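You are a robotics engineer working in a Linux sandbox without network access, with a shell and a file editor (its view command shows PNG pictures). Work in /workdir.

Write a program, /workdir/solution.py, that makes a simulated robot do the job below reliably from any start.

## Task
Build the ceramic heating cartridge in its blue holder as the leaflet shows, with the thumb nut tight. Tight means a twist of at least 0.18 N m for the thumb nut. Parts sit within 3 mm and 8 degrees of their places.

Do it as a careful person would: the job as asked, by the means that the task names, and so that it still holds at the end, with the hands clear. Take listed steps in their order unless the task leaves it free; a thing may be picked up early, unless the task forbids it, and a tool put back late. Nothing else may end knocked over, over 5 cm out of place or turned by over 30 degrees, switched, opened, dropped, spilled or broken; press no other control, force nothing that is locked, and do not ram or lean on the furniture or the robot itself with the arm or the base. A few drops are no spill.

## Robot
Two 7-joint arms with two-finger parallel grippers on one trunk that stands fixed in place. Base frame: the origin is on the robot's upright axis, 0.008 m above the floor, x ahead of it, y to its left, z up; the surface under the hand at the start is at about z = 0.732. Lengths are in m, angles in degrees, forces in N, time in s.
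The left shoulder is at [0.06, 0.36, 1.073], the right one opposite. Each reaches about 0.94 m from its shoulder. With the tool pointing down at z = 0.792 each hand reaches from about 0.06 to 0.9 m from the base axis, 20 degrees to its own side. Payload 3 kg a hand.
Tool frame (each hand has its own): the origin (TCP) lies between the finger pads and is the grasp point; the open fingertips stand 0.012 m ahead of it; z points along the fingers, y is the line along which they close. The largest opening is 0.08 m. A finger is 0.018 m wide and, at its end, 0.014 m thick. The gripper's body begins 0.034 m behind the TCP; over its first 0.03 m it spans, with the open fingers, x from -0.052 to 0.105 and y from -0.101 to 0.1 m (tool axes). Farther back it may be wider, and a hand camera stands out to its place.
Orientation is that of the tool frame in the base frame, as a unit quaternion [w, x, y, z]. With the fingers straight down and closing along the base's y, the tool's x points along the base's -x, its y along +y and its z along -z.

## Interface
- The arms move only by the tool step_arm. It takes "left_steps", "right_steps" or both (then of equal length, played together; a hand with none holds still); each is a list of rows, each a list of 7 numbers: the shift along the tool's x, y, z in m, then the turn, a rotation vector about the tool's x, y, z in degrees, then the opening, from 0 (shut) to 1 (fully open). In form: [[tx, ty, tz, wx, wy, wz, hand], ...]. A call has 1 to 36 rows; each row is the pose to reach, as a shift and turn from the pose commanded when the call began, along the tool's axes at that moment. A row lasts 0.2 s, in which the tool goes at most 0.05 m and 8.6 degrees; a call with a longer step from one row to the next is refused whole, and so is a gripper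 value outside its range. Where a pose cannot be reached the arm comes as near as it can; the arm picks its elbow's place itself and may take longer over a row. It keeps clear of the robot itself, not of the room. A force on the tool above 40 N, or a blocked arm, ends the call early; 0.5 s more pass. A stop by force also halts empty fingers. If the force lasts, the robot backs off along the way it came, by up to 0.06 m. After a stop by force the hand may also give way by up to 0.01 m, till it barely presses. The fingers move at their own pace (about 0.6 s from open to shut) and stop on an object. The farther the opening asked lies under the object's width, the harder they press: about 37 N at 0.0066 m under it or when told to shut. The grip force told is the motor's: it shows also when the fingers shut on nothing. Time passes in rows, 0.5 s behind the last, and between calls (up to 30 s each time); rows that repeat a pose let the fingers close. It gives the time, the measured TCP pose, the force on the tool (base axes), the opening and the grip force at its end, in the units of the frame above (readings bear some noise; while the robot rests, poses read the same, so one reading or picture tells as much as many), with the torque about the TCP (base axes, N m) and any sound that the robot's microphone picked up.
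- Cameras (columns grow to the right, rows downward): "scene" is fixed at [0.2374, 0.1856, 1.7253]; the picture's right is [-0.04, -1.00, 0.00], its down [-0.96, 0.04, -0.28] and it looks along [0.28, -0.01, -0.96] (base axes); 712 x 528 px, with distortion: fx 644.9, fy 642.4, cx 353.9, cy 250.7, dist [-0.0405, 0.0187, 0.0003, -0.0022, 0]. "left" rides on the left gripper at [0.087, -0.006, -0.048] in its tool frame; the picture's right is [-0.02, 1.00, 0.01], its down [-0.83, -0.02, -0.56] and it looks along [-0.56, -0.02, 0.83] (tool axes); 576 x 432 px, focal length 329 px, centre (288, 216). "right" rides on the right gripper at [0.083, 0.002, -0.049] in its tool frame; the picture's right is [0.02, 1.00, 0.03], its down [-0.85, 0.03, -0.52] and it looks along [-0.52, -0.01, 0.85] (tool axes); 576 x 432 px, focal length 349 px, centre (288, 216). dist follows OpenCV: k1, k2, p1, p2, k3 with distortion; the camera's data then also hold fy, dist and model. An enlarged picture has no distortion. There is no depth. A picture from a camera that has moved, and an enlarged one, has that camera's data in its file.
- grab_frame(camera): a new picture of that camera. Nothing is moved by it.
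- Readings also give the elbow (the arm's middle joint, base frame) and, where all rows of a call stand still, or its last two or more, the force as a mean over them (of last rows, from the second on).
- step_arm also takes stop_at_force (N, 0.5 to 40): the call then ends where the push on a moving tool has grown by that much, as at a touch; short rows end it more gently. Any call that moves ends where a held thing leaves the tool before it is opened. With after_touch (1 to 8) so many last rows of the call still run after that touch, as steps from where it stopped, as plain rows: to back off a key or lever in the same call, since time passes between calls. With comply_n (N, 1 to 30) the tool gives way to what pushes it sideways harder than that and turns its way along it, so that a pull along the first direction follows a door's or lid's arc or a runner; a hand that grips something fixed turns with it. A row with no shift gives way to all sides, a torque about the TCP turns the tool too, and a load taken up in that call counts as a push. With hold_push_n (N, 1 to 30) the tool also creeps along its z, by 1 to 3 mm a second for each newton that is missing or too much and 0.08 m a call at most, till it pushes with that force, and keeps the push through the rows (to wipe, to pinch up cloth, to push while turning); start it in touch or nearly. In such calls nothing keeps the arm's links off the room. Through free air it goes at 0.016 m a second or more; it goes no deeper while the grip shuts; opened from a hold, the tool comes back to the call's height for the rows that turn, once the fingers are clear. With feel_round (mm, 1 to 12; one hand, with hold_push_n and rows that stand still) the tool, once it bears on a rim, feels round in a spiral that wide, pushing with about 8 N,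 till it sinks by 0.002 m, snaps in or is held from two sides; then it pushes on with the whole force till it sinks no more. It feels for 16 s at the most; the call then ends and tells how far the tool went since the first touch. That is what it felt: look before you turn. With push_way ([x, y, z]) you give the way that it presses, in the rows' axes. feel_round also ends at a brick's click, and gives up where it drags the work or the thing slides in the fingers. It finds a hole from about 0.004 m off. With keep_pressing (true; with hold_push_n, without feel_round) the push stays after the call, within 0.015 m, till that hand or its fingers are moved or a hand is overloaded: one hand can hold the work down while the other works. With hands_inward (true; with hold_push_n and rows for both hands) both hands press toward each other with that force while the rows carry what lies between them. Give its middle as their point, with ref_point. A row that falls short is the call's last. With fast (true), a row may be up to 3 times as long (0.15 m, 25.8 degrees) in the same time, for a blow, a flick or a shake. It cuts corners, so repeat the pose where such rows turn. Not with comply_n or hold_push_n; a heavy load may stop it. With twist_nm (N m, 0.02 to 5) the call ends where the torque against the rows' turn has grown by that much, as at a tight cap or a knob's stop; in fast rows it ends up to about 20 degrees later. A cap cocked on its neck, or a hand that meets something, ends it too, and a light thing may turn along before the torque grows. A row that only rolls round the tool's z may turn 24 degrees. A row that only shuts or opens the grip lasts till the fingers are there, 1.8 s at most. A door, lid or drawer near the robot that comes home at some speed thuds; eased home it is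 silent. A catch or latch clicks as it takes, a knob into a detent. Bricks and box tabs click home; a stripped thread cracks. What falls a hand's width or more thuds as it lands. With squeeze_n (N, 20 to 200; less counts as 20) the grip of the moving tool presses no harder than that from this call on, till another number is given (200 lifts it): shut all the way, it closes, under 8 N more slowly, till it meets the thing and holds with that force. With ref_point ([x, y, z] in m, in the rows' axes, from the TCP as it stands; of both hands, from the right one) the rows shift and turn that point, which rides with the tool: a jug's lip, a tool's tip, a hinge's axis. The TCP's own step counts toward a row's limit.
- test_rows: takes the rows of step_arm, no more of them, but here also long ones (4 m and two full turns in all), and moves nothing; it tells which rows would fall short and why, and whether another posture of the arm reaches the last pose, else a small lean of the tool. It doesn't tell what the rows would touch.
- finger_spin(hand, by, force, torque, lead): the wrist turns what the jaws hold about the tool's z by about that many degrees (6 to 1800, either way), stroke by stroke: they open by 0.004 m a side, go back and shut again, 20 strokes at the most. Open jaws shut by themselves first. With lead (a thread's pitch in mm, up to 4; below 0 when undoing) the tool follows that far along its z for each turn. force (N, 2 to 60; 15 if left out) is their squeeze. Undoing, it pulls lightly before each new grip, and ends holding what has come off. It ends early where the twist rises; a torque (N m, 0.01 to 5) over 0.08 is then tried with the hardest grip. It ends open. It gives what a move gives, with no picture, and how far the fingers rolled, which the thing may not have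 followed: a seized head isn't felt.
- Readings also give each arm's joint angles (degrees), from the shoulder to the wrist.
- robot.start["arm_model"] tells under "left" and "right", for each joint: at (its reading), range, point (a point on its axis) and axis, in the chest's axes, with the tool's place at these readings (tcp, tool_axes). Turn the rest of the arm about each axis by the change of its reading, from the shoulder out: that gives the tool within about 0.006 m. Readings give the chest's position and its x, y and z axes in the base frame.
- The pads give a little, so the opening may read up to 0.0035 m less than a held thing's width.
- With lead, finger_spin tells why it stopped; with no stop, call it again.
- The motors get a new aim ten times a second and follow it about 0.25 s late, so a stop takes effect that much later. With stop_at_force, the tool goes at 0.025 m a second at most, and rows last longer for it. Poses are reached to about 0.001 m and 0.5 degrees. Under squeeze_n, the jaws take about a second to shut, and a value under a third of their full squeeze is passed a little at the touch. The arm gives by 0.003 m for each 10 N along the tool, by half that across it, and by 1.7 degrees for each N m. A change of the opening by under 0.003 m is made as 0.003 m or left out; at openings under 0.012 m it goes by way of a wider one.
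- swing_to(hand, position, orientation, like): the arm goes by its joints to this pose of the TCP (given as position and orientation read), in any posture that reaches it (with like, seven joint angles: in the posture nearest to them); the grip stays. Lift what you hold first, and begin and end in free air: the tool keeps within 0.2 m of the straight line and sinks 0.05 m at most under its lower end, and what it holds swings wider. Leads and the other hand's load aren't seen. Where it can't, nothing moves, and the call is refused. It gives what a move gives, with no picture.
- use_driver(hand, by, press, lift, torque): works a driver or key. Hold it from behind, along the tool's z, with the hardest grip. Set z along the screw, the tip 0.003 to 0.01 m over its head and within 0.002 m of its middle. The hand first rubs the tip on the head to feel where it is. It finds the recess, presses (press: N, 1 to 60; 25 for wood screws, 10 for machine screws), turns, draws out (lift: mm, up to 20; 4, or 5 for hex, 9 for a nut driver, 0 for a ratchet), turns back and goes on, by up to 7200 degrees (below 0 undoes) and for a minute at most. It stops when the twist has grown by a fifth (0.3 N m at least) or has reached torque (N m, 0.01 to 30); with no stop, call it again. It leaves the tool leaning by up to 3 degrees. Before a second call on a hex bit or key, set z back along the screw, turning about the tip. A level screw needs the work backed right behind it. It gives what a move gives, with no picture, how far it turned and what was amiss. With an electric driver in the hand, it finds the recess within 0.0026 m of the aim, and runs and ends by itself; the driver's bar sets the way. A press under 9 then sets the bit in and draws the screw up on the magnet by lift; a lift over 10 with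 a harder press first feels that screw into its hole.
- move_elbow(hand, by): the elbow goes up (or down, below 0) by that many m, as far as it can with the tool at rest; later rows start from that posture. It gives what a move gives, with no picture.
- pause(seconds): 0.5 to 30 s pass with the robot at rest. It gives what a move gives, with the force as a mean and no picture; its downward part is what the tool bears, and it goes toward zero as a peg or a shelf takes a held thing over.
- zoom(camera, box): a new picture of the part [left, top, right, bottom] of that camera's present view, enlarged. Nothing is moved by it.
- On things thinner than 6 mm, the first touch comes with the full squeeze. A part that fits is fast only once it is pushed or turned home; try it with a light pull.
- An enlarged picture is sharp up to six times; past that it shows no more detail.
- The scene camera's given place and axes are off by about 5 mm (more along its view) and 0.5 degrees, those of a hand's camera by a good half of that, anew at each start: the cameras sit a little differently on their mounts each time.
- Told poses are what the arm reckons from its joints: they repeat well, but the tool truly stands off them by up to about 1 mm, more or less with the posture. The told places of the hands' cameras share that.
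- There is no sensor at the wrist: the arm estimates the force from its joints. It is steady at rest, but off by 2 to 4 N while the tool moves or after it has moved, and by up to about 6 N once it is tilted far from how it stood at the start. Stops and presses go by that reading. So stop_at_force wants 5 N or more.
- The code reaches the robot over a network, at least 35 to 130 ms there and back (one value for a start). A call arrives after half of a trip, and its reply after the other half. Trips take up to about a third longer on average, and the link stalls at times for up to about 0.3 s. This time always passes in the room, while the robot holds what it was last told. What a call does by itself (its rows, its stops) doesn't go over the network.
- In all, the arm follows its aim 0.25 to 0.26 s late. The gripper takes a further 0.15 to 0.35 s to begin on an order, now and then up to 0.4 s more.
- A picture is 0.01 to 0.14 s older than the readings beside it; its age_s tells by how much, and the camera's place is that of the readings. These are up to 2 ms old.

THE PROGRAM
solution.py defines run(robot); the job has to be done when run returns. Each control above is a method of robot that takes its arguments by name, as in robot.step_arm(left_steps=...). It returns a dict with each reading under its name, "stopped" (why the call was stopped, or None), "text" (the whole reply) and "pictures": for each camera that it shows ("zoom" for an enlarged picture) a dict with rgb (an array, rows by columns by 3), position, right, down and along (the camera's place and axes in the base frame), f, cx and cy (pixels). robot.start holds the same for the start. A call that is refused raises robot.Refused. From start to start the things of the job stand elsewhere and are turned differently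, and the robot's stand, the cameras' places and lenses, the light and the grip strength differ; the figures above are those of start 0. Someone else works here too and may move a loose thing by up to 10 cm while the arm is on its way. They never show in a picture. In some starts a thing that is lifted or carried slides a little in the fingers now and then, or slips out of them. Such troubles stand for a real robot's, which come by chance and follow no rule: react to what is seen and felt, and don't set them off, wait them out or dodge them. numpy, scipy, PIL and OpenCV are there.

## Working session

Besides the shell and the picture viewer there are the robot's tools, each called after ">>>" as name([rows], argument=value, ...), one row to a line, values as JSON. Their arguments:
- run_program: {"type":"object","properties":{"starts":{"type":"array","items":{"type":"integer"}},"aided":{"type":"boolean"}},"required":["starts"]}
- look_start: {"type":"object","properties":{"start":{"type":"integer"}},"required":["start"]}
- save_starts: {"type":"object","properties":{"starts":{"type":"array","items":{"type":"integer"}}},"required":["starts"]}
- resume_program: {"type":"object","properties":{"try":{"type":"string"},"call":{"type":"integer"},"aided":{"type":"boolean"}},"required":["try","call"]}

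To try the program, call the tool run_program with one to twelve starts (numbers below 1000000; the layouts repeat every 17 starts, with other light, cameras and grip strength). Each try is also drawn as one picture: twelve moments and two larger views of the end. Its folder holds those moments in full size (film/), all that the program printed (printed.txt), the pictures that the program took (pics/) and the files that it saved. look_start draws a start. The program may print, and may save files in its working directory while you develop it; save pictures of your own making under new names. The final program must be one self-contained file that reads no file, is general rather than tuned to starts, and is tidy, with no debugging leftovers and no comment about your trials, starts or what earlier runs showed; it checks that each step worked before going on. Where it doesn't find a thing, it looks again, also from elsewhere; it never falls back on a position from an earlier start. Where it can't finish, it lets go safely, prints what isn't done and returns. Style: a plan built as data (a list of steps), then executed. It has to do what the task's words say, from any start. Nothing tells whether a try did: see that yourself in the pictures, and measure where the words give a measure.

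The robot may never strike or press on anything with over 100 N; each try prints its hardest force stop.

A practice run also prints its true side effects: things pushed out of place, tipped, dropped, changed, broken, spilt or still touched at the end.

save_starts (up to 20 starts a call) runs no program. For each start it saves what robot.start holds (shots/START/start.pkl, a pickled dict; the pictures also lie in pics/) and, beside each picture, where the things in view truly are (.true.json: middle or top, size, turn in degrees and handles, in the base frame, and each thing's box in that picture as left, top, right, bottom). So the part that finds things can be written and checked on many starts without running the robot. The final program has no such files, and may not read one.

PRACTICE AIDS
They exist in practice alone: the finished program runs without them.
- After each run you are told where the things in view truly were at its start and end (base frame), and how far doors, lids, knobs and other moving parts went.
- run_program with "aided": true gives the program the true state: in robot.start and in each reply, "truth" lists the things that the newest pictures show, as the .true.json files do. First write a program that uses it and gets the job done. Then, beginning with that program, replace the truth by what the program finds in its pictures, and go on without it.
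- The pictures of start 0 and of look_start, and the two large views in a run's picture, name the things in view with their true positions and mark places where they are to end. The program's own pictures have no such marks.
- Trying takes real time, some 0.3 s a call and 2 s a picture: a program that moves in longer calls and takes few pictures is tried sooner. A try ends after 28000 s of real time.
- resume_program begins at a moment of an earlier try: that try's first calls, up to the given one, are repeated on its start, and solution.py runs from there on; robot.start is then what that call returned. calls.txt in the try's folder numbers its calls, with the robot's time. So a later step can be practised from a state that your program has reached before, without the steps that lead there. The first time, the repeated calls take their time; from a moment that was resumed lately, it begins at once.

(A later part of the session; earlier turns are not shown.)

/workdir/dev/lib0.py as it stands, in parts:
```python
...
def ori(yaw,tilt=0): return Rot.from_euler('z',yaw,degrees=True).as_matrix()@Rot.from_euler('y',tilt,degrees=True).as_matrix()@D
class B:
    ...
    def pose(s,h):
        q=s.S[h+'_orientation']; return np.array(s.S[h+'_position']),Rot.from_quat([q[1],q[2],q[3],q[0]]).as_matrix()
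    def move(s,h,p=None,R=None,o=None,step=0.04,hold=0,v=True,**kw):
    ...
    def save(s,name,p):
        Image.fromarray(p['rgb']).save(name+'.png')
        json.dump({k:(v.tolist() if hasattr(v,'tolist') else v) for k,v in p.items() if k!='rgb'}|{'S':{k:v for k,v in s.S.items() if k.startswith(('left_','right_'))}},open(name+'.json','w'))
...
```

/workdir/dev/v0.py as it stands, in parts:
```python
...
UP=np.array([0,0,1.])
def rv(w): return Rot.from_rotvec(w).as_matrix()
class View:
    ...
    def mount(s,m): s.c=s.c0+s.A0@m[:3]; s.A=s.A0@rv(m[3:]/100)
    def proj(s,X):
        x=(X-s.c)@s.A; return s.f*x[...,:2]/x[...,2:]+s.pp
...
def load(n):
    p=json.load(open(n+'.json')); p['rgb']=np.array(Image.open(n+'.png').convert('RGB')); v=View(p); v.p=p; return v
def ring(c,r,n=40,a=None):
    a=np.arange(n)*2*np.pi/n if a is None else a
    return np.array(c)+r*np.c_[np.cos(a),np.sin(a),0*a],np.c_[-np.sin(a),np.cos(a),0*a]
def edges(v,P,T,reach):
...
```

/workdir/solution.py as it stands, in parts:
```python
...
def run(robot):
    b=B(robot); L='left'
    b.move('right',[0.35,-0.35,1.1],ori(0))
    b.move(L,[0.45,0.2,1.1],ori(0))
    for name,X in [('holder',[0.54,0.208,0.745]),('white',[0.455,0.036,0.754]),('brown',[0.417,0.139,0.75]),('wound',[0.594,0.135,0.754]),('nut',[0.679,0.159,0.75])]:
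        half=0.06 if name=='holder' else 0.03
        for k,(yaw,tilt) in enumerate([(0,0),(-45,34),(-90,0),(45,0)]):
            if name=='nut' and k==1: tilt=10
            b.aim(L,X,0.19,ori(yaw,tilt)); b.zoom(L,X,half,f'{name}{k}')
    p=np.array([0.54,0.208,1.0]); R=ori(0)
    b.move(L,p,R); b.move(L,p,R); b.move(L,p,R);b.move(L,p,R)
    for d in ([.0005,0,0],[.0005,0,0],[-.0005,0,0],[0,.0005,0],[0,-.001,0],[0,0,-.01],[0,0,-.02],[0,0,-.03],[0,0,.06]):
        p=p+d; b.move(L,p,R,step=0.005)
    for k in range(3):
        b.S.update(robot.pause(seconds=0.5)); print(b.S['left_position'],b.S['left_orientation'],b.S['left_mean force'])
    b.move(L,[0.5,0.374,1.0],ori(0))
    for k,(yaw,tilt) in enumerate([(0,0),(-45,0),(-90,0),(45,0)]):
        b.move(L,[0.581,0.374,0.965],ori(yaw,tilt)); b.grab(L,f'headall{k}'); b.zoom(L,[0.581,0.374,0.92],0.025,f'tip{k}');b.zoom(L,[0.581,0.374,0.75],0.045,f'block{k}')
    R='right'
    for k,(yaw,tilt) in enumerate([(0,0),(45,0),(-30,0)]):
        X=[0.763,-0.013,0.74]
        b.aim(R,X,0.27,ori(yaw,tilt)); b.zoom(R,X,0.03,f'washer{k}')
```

View /tmp/a.png

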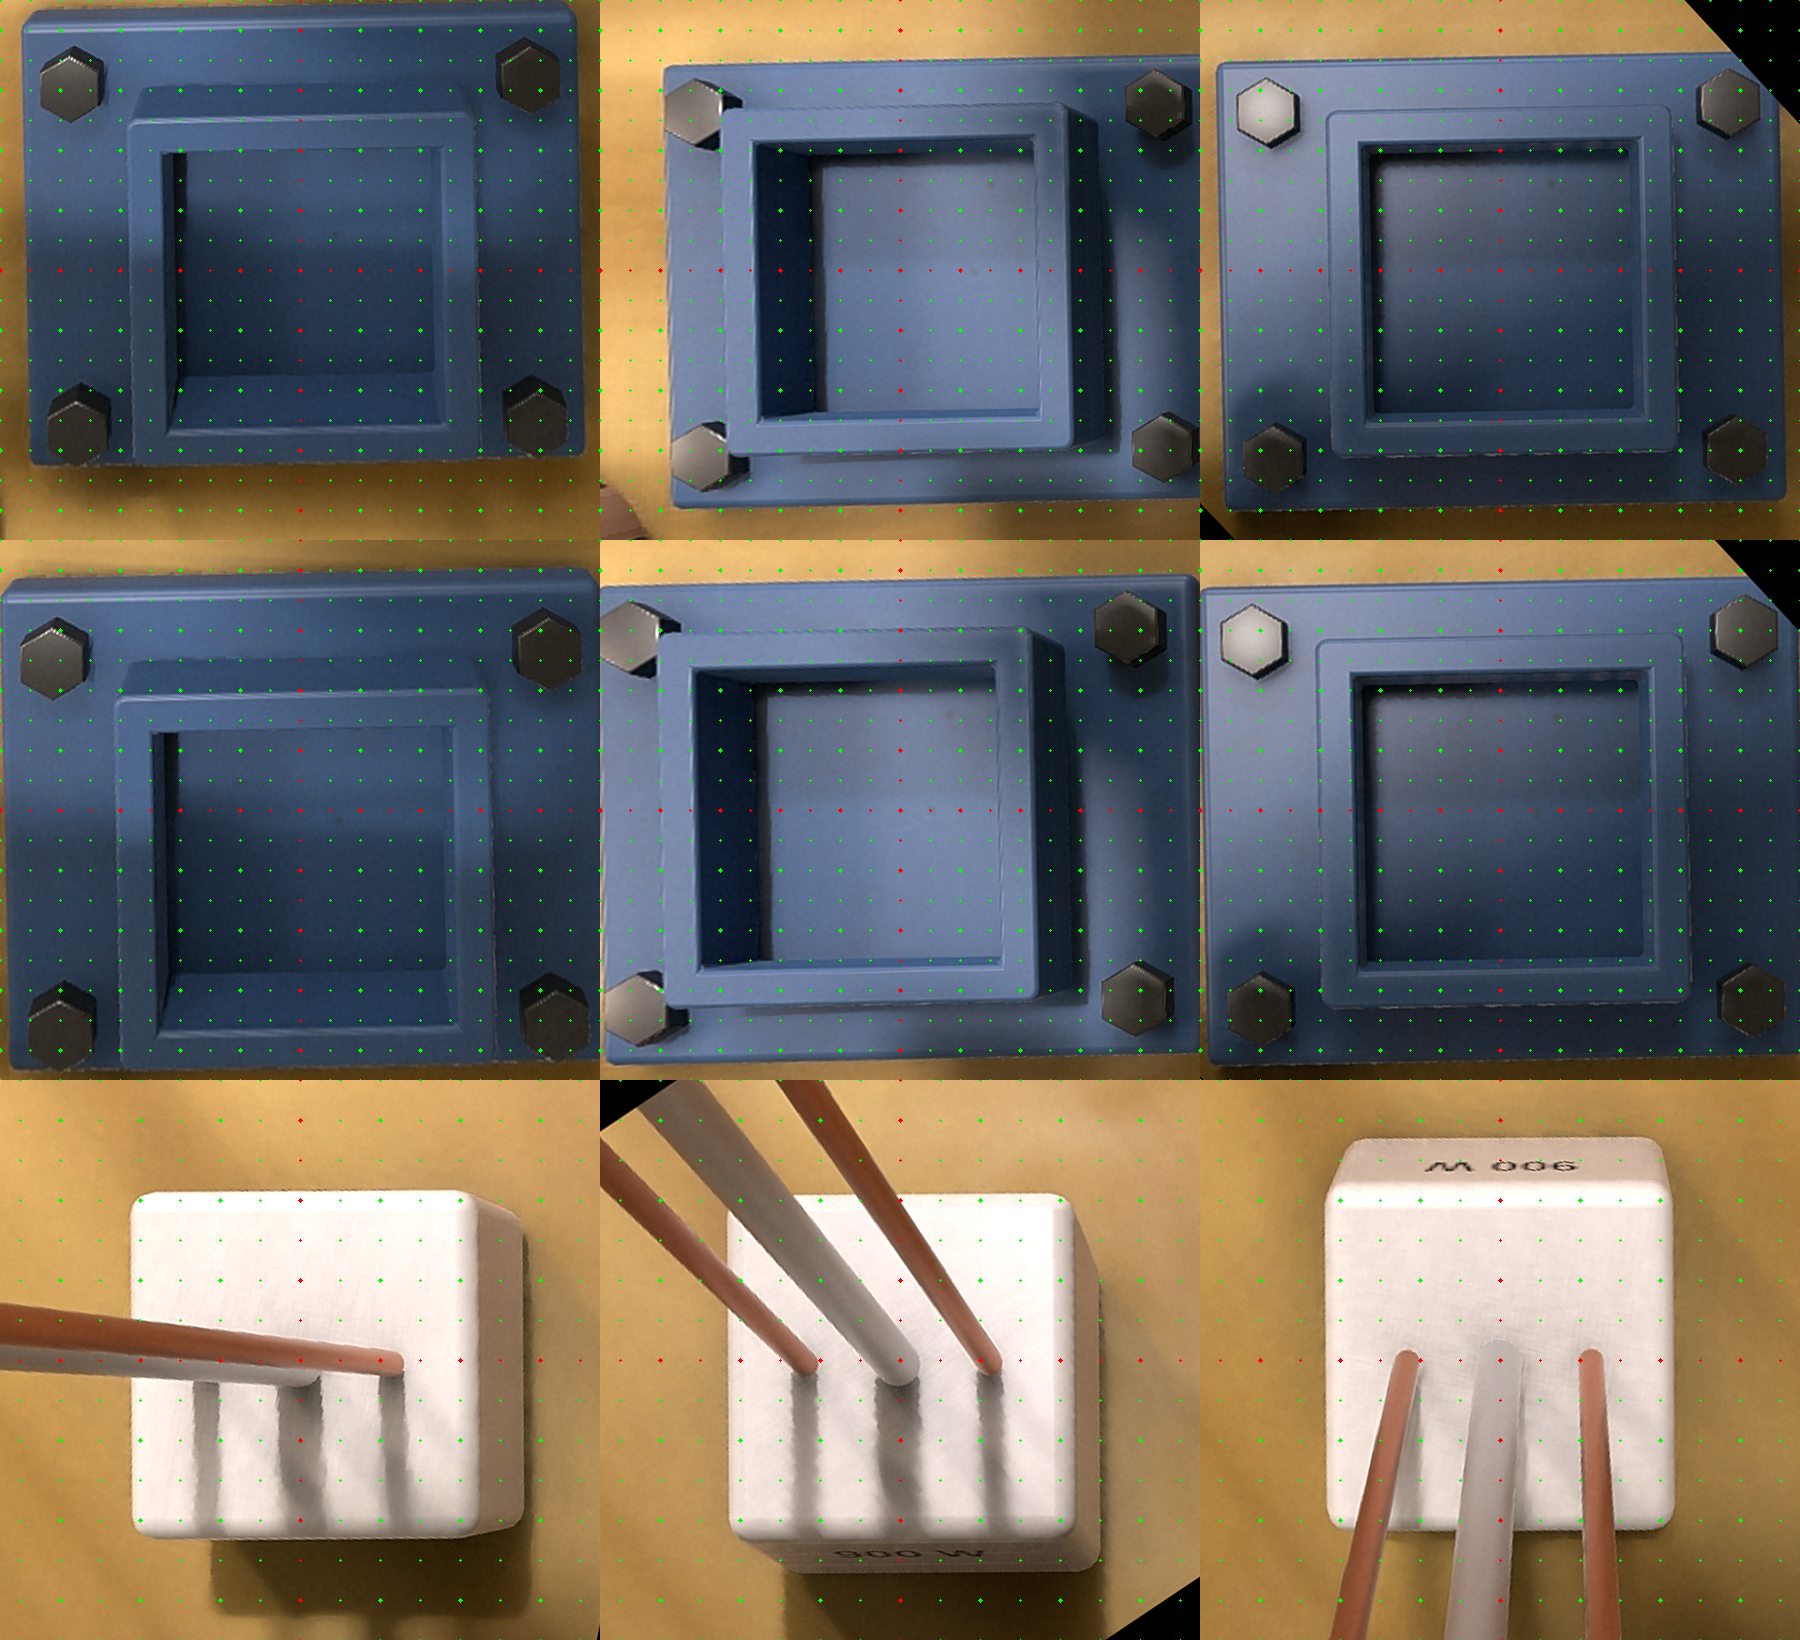

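```bash
mkdir -p /workdir/src && cd /workdir && cat > dev/m4.py <<'EOF'
from m2 import *
s=1.005; Z=731.5
def line(a,b,n):
    a=np.array(a,float);b=np.array(b,float);t=(np.arange(n)+.5)[:,None]/n
    return a+t*(b-a),np.tile((b-a)/np.linalg.norm(b-a),(n,1))
def rbox(hx,hy,z0,z1,r,eye,n=14):
    out=[]; c=np.array([0,0,(z0+z1)/2]); h=np.array([hx,hy,(z1-z0)/2])-r; I=np.eye(3)
    for k in range(3):
        i,j=(k+1)%3,(k+2)%3
        for si in(-1,1):
            for sj in(-1,1):
                mid=c+si*h[i]*I[i]+sj*h[j]*I[j]; nn=np.cross(I[k],eye-mid); nn/=np.linalg.norm(nn)
                if nn[i]*si<0: nn=-nn
                ok=nn[j]*sj>0
                out.append((*line(mid+r*nn-h[k]*I[k],mid+r*nn+h[k]*I[k],n if h[k]>5 else 1),ok))
    return out
def holder(D,eye):
    hx,hy,t,r,bx,by,bz,br,ro,rz,ri,rf,zf=D
    out=rbox(hx,hy,0,t,r,eye)
    for sx in(-1,1):
        for sy in(-1,1):
            a=np.radians(30+60*np.arange(7)); H=np.c_[sx*bx+br*np.cos(a),sy*by+br*np.sin(a),bz+0*a]
            out+=[(*line(H[k],H[k+1],3),True) for k in range(6)]
    for q,z in((ri,rz),(rf,zf)):
        C=np.array([[q,q,z],[-q,q,z],[-q,-q,z],[q,-q,z],[q,q,z]])
        for k in range(4):
            mid=(C[k]+C[k+1])/2; near=(eye-mid)[:2]@mid[:2]>0
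            out.append((*line(C[k],C[k+1],14),z>10 or not near))
    out+=[(P,T,ok and P[:,2].min()>12) for P,T,ok in rbox(ro,ro,0,rz,r,eye)]
    return out
def bar(x,z0,z1,r,eye,n):
    nn=np.cross(UP,eye-[x,0,0]); nn/=np.linalg.norm(nn)
    return [(*line([x,0,z0]+k*r*nn,[x,0,z1]+k*r*nn,n),True) for k in(-1,1)]
def block(D,eye):
    h,z,r,rr,rp,e=D
    out=rbox(h,h,0,z,r,eye)+bar(0,40,70,rr,eye,8)+bar(e,30,70,rp,eye,8)+bar(-e,30,70,rp,eye,8)
    a=np.arctan2(eye[1],eye[0])+np.linspace(-1.2,1.2,9)
    return out+[(*ring([x,0,z],rp,a=a),True) for x in(e,-e)]
def fit(name,f,p,yaw,D):
    V=[load(d+f'{name}{k}') for k in range(4)]
    for v in V: v.mount(m)
    y=np.r_[p[:2],yaw,D,np.zeros(12)]; n=len(D); y0=y.copy()
    def pts(y,k,mask=None):
        R=rv(UP*np.radians(y[2])); p=np.r_[y[:2],Z]+y[3+n+3*k:6+n+3*k]
        L=f(y[3:3+n],R.T@(V[k].c-p)/s)
        mask=mask or [l[2] for l in L]; L=[l for l,q in zip(L,mask) if q]
        return p+s*np.vstack([l[0] for l in L])@R.T,np.vstack([l[1] for l in L])@R.T,mask
    for reach in(1.5,1,.6,.4,.3):
        O=[]
        for k in range(4):
            P,T,mk=pts(y,k); O.append((*edges(V[k],P,T,reach),mk))
        r=least_squares(lambda y:np.concatenate([w*((V[k].proj(pts(y,k,mk)[0])-q)*nn).sum(1) for k,(q,nn,w,mk) in enumerate(O)]+[y[-12:]*1,(y-y0)[3:3+n]*.1]),y,loss='cauchy',f_scale=.5,max_nfev=12); y=r.x
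    print(name,y[:3].round(2),y[3:3+n].round(2),y[-12:].round(2),np.median(abs(r.fun)))
    ims=[]
    for k in range(4):
        im=V[k].rgb.copy()
        for u in V[k].proj(pts(y,k)[0]): cv2.circle(im,tuple(np.round(u).astype(int).tolist()),1,(255,0,0),-1)
        ims.append(im)
    return np.hstack(ims[:3])
A=fit('holder',holder,[537,213.5],90,[50,38.5,6,1.5,40.5,30,10,6,29.5,18,23.3,22.6,6])
B=fit('block',block,[580.5,374.3],145,[22,28,2.5,2.8,1.6,11.5])
Image.fromarray(np.vstack([A,B])).save('/tmp/a.png')
EOF
cd dev && time python3 m4.py
```

```text
Traceback (most recent call last):
  File "/workdir/dev/m4.py", line 60, in <module>
    A=fit('holder',holder,[537,213.5],90,[50,38.5,6,1.5,40.5,30,10,6,29.5,18,23.3,22.6,6])
  File "/workdir/dev/m4.py", line 52, in fit
    r=least_squares(lambda y:np.concatenate([w*((V[k].proj(pts(y,k,mk)[0])-q)*nn).sum(1) for k,(q,nn,w,mk) in enumerate(O)]+[y[-12:]*1,(y-y0)[3:3+n]*.1]),y,loss='cauchy',f_scale=.5,max_nfev=12); y=r.x
  File "/workdir/dev/m4.py", line 52, in <lambda>
    r=least_squares(lambda y:np.concatenate([w*((V[k].proj(pts(y,k,mk)[0])-q)*nn).sum(1) for k,(q,nn,w,mk) in enumerate(O)]+[y[-12:]*1,(y-y0)[3:3+n]*.1]),y,loss='cauchy',f_scale=.5,max_nfev=12); y=r.x
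                                                 ~~~~~~~~~~~~~~~~~~~~~~~~~^~
ValueError: operands could not be broadcast together with shapes (296,2) (270,2) 

real	0m1.117s
user	0m1.325s
sys	0m0.129s
```

View /tmp/a.png

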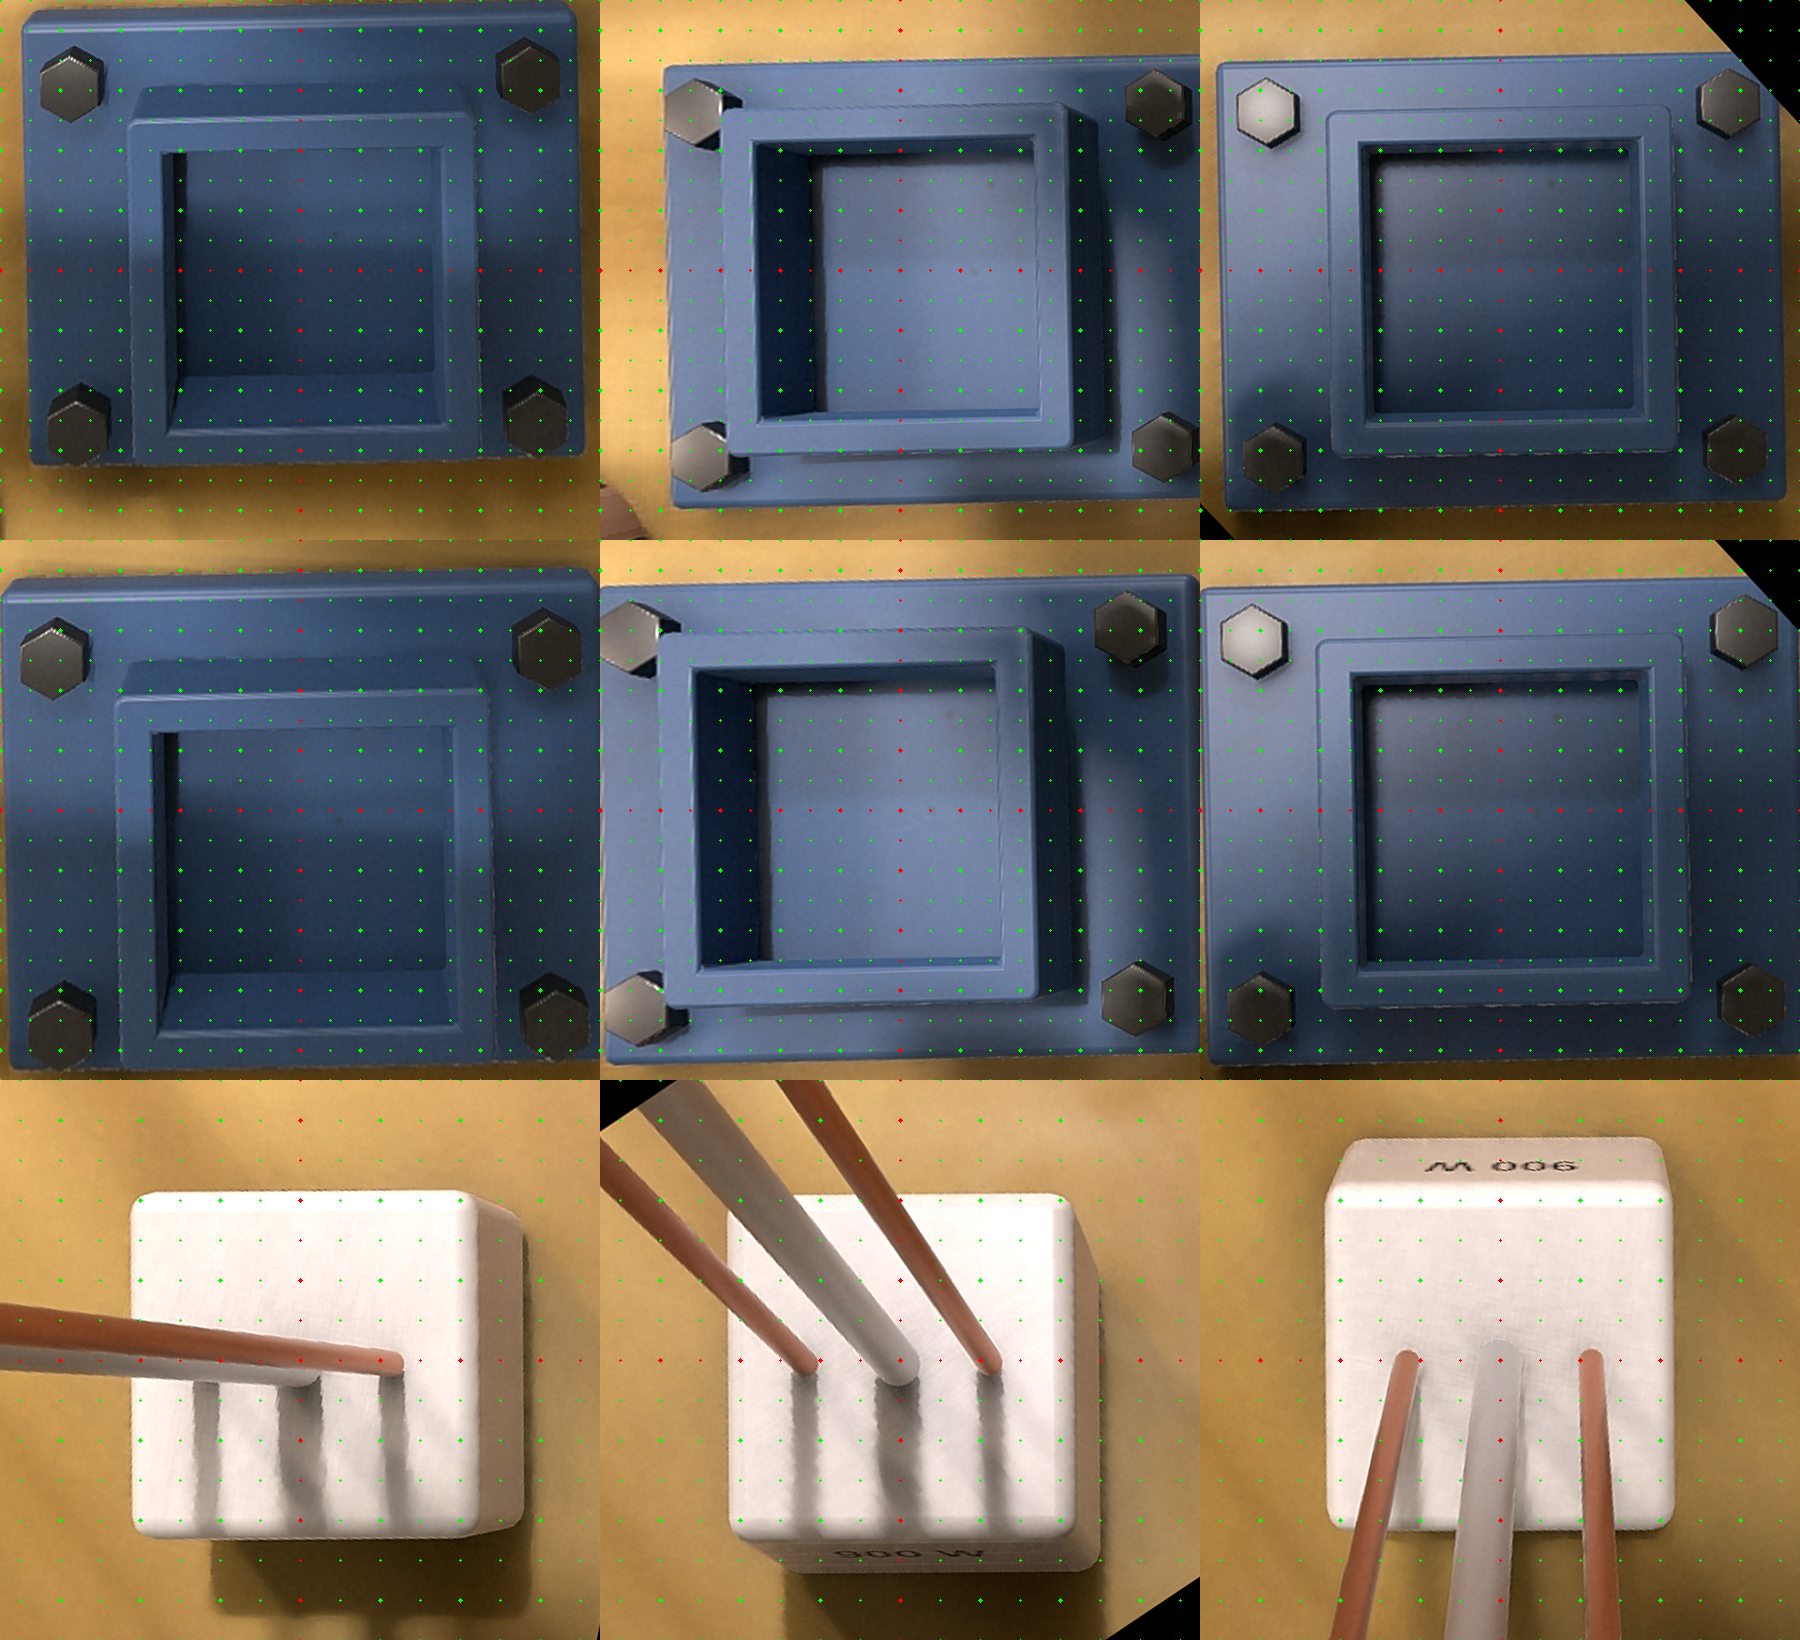

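```bash
cd /workdir/dev && sed -i 's/n if h\[k\]>5 else 1/n if k<2 else 3/; s/loss=.cauchy.,f_scale=.5,max_nfev=12/loss="soft_l1",f_scale=.5,max_nfev=15/; s/(y-y0)\[3:3+n\]\*.1/(y-y0)[3:3+n]*.3/' m4.py && time python3 m4.py && python3 -c "
from PIL import Image
i=Image.open('/tmp/a.png'); i.resize((i.width*3//4,i.height*3//4),Image.LANCZOS).save('/tmp/a.png')"
```

```text
holder [538.65 213.39  92.02] [50.52 39.23  4.63  0.47 40.45 30.14  9.32  6.36 29.25 17.43 23.39 23.57
  2.63] [ 0.11  0.17 -0.18 -0.01 -0.07 -0.15 -0.27 -0.67  0.88  0.15  0.39  1.29] 0.26766982804241535
block [580.81 374.48 145.34] [22.   28.04  3.06  2.79  1.54 11.53] [-0.3   0.02  0.12  0.05  0.14  0.01  0.18 -0.05 -0.12  0.04 -0.11 -0.1 ] 0.16687175898892356
real	0m9.615s
user	0m14.678s
sys	0m0.083s
```

View /tmp/a.png

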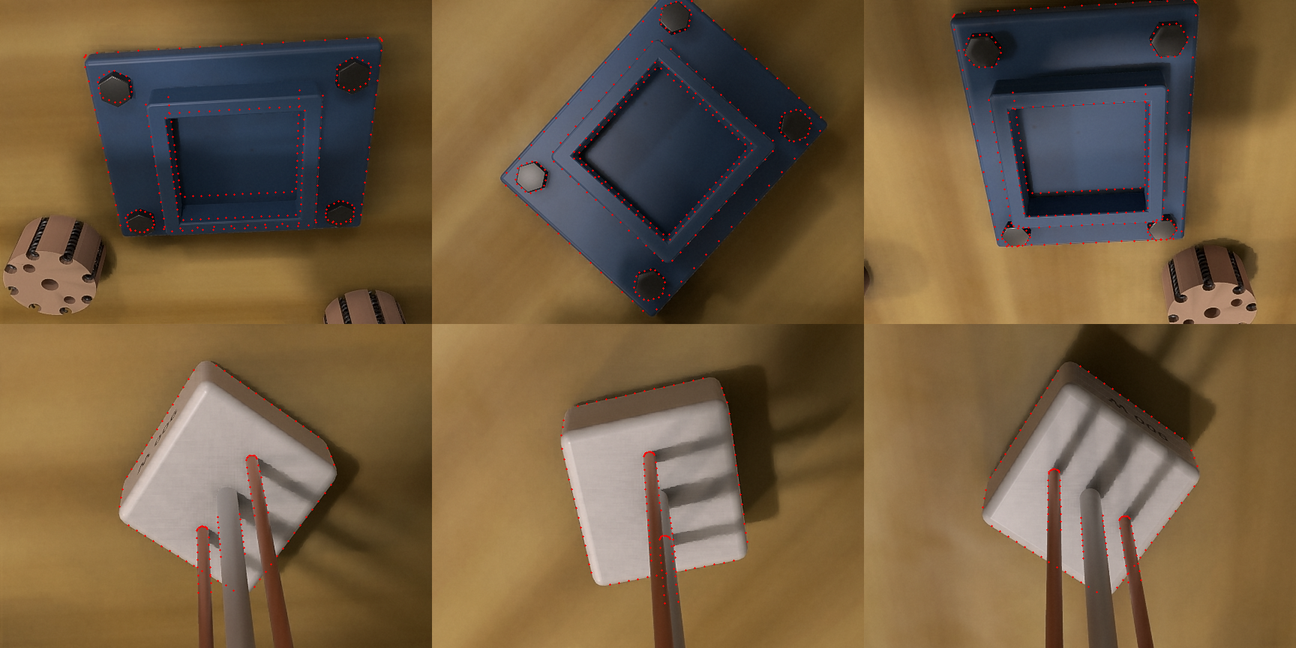

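```bash
cd /workdir/dev && sed -i '/^A=fit/,$d' m4.py && cat >> m4.py <<'EOF'
A=fit('holder',holder,[538.6,213.4],92.2,[50,39,6,1.5,40.5,30,10,6.2,29,18,23,23,6])
B=fit('holder',holder,[538.6,213.4],92.2,[50.5,39.5,6,1.5,40.5,30,10,6.2,29,20,23,23,6])
Image.fromarray(np.vstack([A,B])).save('/tmp/a.png')
EOF
sed -i 's/for reach in(1.5,1,.6,.4,.3)/for reach in(2,1.5,1.2,1,.8,.6,.4,.3)/; s/y\[-12:\]\*1/y[-12:]*20/' m4.py; OMP_NUM_THREADS=1 python3 m4.py
```

```text
holder [538.74 213.35  92.17] [49.56 39.62  7.4   0.1  40.09 29.98 11.69  5.9  28.89 19.31 23.08 22.78
  8.84] [ 0.32  0.25 -0.01 -0.03 -0.07  0.18 -0.22  0.01  0.01  0.03 -0.01 -0.01] 0.24844626284444907
holder [538.74 213.35  92.17] [49.56 39.62  7.41  0.11 40.09 29.98 11.69  5.9  28.89 19.31 23.08 22.78
  8.84] [ 0.32  0.25 -0.01 -0.03 -0.07  0.18 -0.22  0.01  0.01  0.03 -0.01 -0.01] 0.24564753647302795
```

```bash
cd /workdir && cat dev/lib0.py - > solution.py <<'EOF'
def run(robot):
    b=B(robot); L='left'
    b.move('right',[0.35,-0.35,1.1],ori(0),v=False)
    b.move(L,[0.54,0.2,1.0],ori(0),v=False)
    p,R=b.pose(L)
    def st(d,n=1,hold=0,**kw):
        nonlocal p
        d=np.array(d)*1e-3
        rows=[[*map(float,d*k/n),0,0,0,1] for k in list(range(1,n+1))+[n]*hold]
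        b.S.update(robot.step_arm(left_steps=rows,**kw)); p=p+R@d
        p1,R1=b.pose(L); print(d*1e3,n,hold,kw,'t',b.S['time_s'],((p1-p)*1e3).round(1),Rot.from_matrix(R1@R.T).as_rotvec(degrees=True).round(2),b.S['left_force'])
    for k in range(3): st([0,0,0])
    st([0,0,0],hold=6)
    for k in range(5): st([0.2,0,0])
    for k in range(4): st([0,0,5],2)
    for k in range(4): st([0,0,5],2,hold=5)
    for k in range(4): st([0,0,5],10)
    for k in range(4): st([0,0,5],2,stop_at_force=5)
    for k in range(4): st([0,0,-20],2)
    for k in range(4): st([0,20,0],2,hold=5)
EOF
```

```text
(no output)
```

>>> run_program(starts=[0], aided=true)

```text
start 0: the program ran to its end; ended at 49 s after 35 calls; force stops 0; side effects: none; picture: runs/006_start0/film.png
truly, at the start (base frame, m): terminal head middle [0.581, 0.374, 0.832], turned 145.0 degrees; white spacer middle [0.455, 0.036, 0.743], turned -6.0 degrees; white spacer middle [0.549, -0.019, 0.743], turned -20.0 degrees; wound segment middle [0.642, 0.276, 0.743], turned -119.0 degrees; wound segment middle [0.456, 0.297, 0.743], turned -61.0 degrees; wound segment middle [0.594, 0.135, 0.743], turned -146.0 degrees; wound segment middle [0.675, 0.063, 0.743], turned 99.0 degrees; brown end piece middle [0.417, 0.139, 0.741], turned 7.0 degrees; thick washer middle [0.763, -0.013, 0.736], turned 139.0 degrees; thumb nut middle [0.679, 0.159, 0.741], turned 83.0 degrees
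truly, at the end (base frame, m): terminal head middle [0.581, 0.374, 0.832], turned 145.0 degrees; white spacer middle [0.455, 0.036, 0.743], turned -6.0 degrees; white spacer middle [0.549, -0.019, 0.743], turned -20.0 degrees; wound segment middle [0.642, 0.276, 0.743], turned -119.0 degrees; wound segment middle [0.456, 0.297, 0.743], turned -61.0 degrees; wound segment middle [0.594, 0.135, 0.743], turned -146.0 degrees; wound segment middle [0.675, 0.063, 0.743], turned 99.0 degrees; brown end piece middle [0.417, 0.139, 0.741], turned 7.0 degrees; thick washer middle [0.763, -0.013, 0.736], turned 139.0 degrees; thumb nut middle [0.679, 0.159, 0.741], turned 83.0 degrees; cartridge leaflet middle [0.851, 0.294, 0.868], turned -84.0 degrees; round cover middle [0.694, -0.411, 0.898], turned -88.0 degrees
 [-0.23 -0.11  0.  ] [0.3, -2.3, -1.2]
[0. 0. 0.] 1 6 {} t 8.2 [0.1 1.1 0. ] [-0.23 -0.11  0.  ] [0.3, -2.3, -1.2]
[0.2 0.  0. ] 1 0 {} t 9.0 [ 0.2  1.1 -0. ] [-0.23 -0.11  0.  ] [0.3, -2.4, -1.2]
[0.2 0.  0. ] 1 0 {} t 9.7 [ 0.4  1.1 -0. ] [-0.23 -0.11  0.  ] [0.5, -2.2, -1.2]
[0.2 0.  0. ] 1 0 {} t 10.5 [ 0.6  1.1 -0. ] [-0.23 -0.11  0.  ] [0.5, -2.4, -1.2]
[0.2 0.  0. ] 1 0 {} t 11.2 [ 0.8  1.1 -0. ] [-0.23 -0.11  0.  ] [0.4, -2.4, -1.3]
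[0.2 0.  0. ] 1 0 {} t 12.0 [ 1.   1.1 -0. ] [-0.23 -0.11  0.  ] [0.5, -2.4, -1.1]
[0. 0. 5.] 2 0 {} t 12.9 [ 0.1  0.9 -0. ] [-0.23 -0.11  0.  ] [0.9, -1.2, -0.1]
[0. 0. 5.] 2 0 {} t 13.9 [0.2 1.1 0.4] [-0.23 -0.11  0.  ] [0.6, -0.9, -0.4]
[0. 0. 5.] 2 0 {} t 14.8 [0.2 1.  0.6] [-0.23 -0.11  0.  ] [0.3, -1.0, -0.2]
[0. 0. 5.] 2 0 {} t 15.8 [0.5 1.1 0.5] [-0.23 -0.11  0.  ] [-1.4, -0.8, -0.8]
[0. 0. 5.] 2 5 {} t 17.7 [0.4 1.2 0.4] [-0.23 -0.11  0.  ] [1.0, 0.4, -0.8]
[0. 0. 5.] 2 5 {} t 19.7 [0.6 1.1 0.5] [-0.23 -0.11  0.  ] [0.3, 0.5, -0.6]
[0. 0. 5.] 2 5 {} t 21.6 [0.7 1.3 0.9] [-0.23 -0.11  0.  ] [0.5, 0.2, -0.9]
[0. 0. 5.] 2 5 {} t 23.6 [0.6 1.  0.6] [-0.23 -0.11  0.  ] [1.0, -0.8, 0.1]
[0. 0. 5.] 10 0 {} t 26.1 [0.9 1.1 0.2] [-0.23 -0.11  0.  ] [1.9, -1.4, -0.4]
[0. 0. 5.] 10 0 {} t 28.7 [ 0.6  1.3 -0. ] [-0.23 -0.11  0.  ] [0.3, -1.2, -0.1]
[0. 0. 5.] 10 0 {} t 31.2 [0.8 1.4 0.7] [-0.23 -0.11  0.  ] [-0.4, -1.5, -0.1]
[0. 0. 5.] 10 0 {} t 33.8 [0.8 1.2 1.1] [-0.23 -0.11  0.  ] [0.3, -0.9, -0.6]
[0. 0. 5.] 2 0 {'stop_at_force': 5} t 34.7 [0.8 0.9 0.2] [-0.23 -0.11 -0.11] [0.1, -1.9, -0.8]
[0. 0. 5.] 2 0 {'stop_at_force': 5} t 35.7 [0.8 1.  0.3] [-0.23 -0.11  0.  ] [-0.5, 0.2, -0.5]
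[0. 0. 5.] 2 0 {'stop_at_force': 5} t 36.6 [0.4 0.7 0.5] [-0.23 -0.11 -0.11] [-0.8, 0.9, -0.7]
[0. 0. 5.] 2 0 {'stop_at_force': 5} t 37.6 [0.8 0.9 0.5] [-0.23 -0.11  0.  ] [-1.0, 0.4, -0.7]
[  0.   0. -20.] 2 0 {} t 38.5 [ 0.7  1.1 -0. ] [-0.23 -0.11  0.  ] [-0.3, -0.9, -1.3]
[  0.   0. -20.] 2 0 {} t 39.5 [ 0.5  1.2 -0.1] [-0.23 -0.11  0.  ] [0.4, 0.8, -1.3]
[  0.   0. -20.] 2 0 {} t 40.4 [0.4 1.4 0.7] [-0.23 -0.11 -0.11] [0.7, 0.7, -0.9]
[  0.   0. -20.] 2 0 {} t 41.4 [0.8 0.7 0.5] [-0.23 -0.11 -0.11] [0.2, -0.2, -2.0]
[ 0. 20.  0.] 2 5 {} t 43.3 [0.4 0.8 0. ] [-0.23 -0.11  0.  ] [-1.5, -0.6, 0.5]
[ 0. 20.  0.] 2 5 {} t 45.3 [0.4 1.  0.1] [-0.23 -0.11  0.  ] [0.2, -1.2, -1.0]
[ 0. 20.  0.] 2 5 {} t 47.2 [0.1 0.7 0.1] [-0.23 -0.11  0.  ] [-1.0, 1.0, 0.3]
[ 0. 20.  0.] 2 5 {} t 49.2 [ 0.1  0.7 -0.2] [-0.23 -0.11  0.  ] [-0.3, -1.7, -1.4]
```

```bash
cd /workdir; head -14 $(ls -d runs/*|tail -1)/printed.txt
```

```text
[0. 0. 0.] 1 0 {} t 4.8 [0.  1.1 0. ] [-0.23 -0.11  0.  ] [0.3, -2.3, -1.2]
[0. 0. 0.] 1 0 {} t 5.5 [0.1 1.1 0. ] [-0.23 -0.11  0.  ] [0.4, -2.4, -1.2]
[0. 0. 0.] 1 0 {} t 6.3 [0.  1.1 0. ] [-0.23 -0.11  0.  ] [0.3, -2.3, -1.2]
[0. 0. 0.] 1 6 {} t 8.2 [0.1 1.1 0. ] [-0.23 -0.11  0.  ] [0.3, -2.3, -1.2]
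[0.2 0.  0. ] 1 0 {} t 9.0 [ 0.2  1.1 -0. ] [-0.23 -0.11  0.  ] [0.3, -2.4, -1.2]
[0.2 0.  0. ] 1 0 {} t 9.7 [ 0.4  1.1 -0. ] [-0.23 -0.11  0.  ] [0.5, -2.2, -1.2]
[0.2 0.  0. ] 1 0 {} t 10.5 [ 0.6  1.1 -0. ] [-0.23 -0.11  0.  ] [0.5, -2.4, -1.2]
[0.2 0.  0. ] 1 0 {} t 11.2 [ 0.8  1.1 -0. ] [-0.23 -0.11  0.  ] [0.4, -2.4, -1.3]
[0.2 0.  0. ] 1 0 {} t 12.0 [ 1.   1.1 -0. ] [-0.23 -0.11  0.  ] [0.5, -2.4, -1.1]
[0. 0. 5.] 2 0 {} t 12.9 [ 0.1  0.9 -0. ] [-0.23 -0.11  0.  ] [0.9, -1.2, -0.1]
[0. 0. 5.] 2 0 {} t 13.9 [0.2 1.1 0.4] [-0.23 -0.11  0.  ] [0.6, -0.9, -0.4]
[0. 0. 5.] 2 0 {} t 14.8 [0.2 1.  0.6] [-0.23 -0.11  0.  ] [0.3, -1.0, -0.2]
[0. 0. 5.] 2 0 {} t 15.8 [0.5 1.1 0.5] [-0.23 -0.11  0.  ] [-1.4, -0.8, -0.8]
[0. 0. 5.] 2 5 {} t 17.7 [0.4 1.2 0.4] [-0.23 -0.11  0.  ] [1.0, 0.4, -0.8]
```

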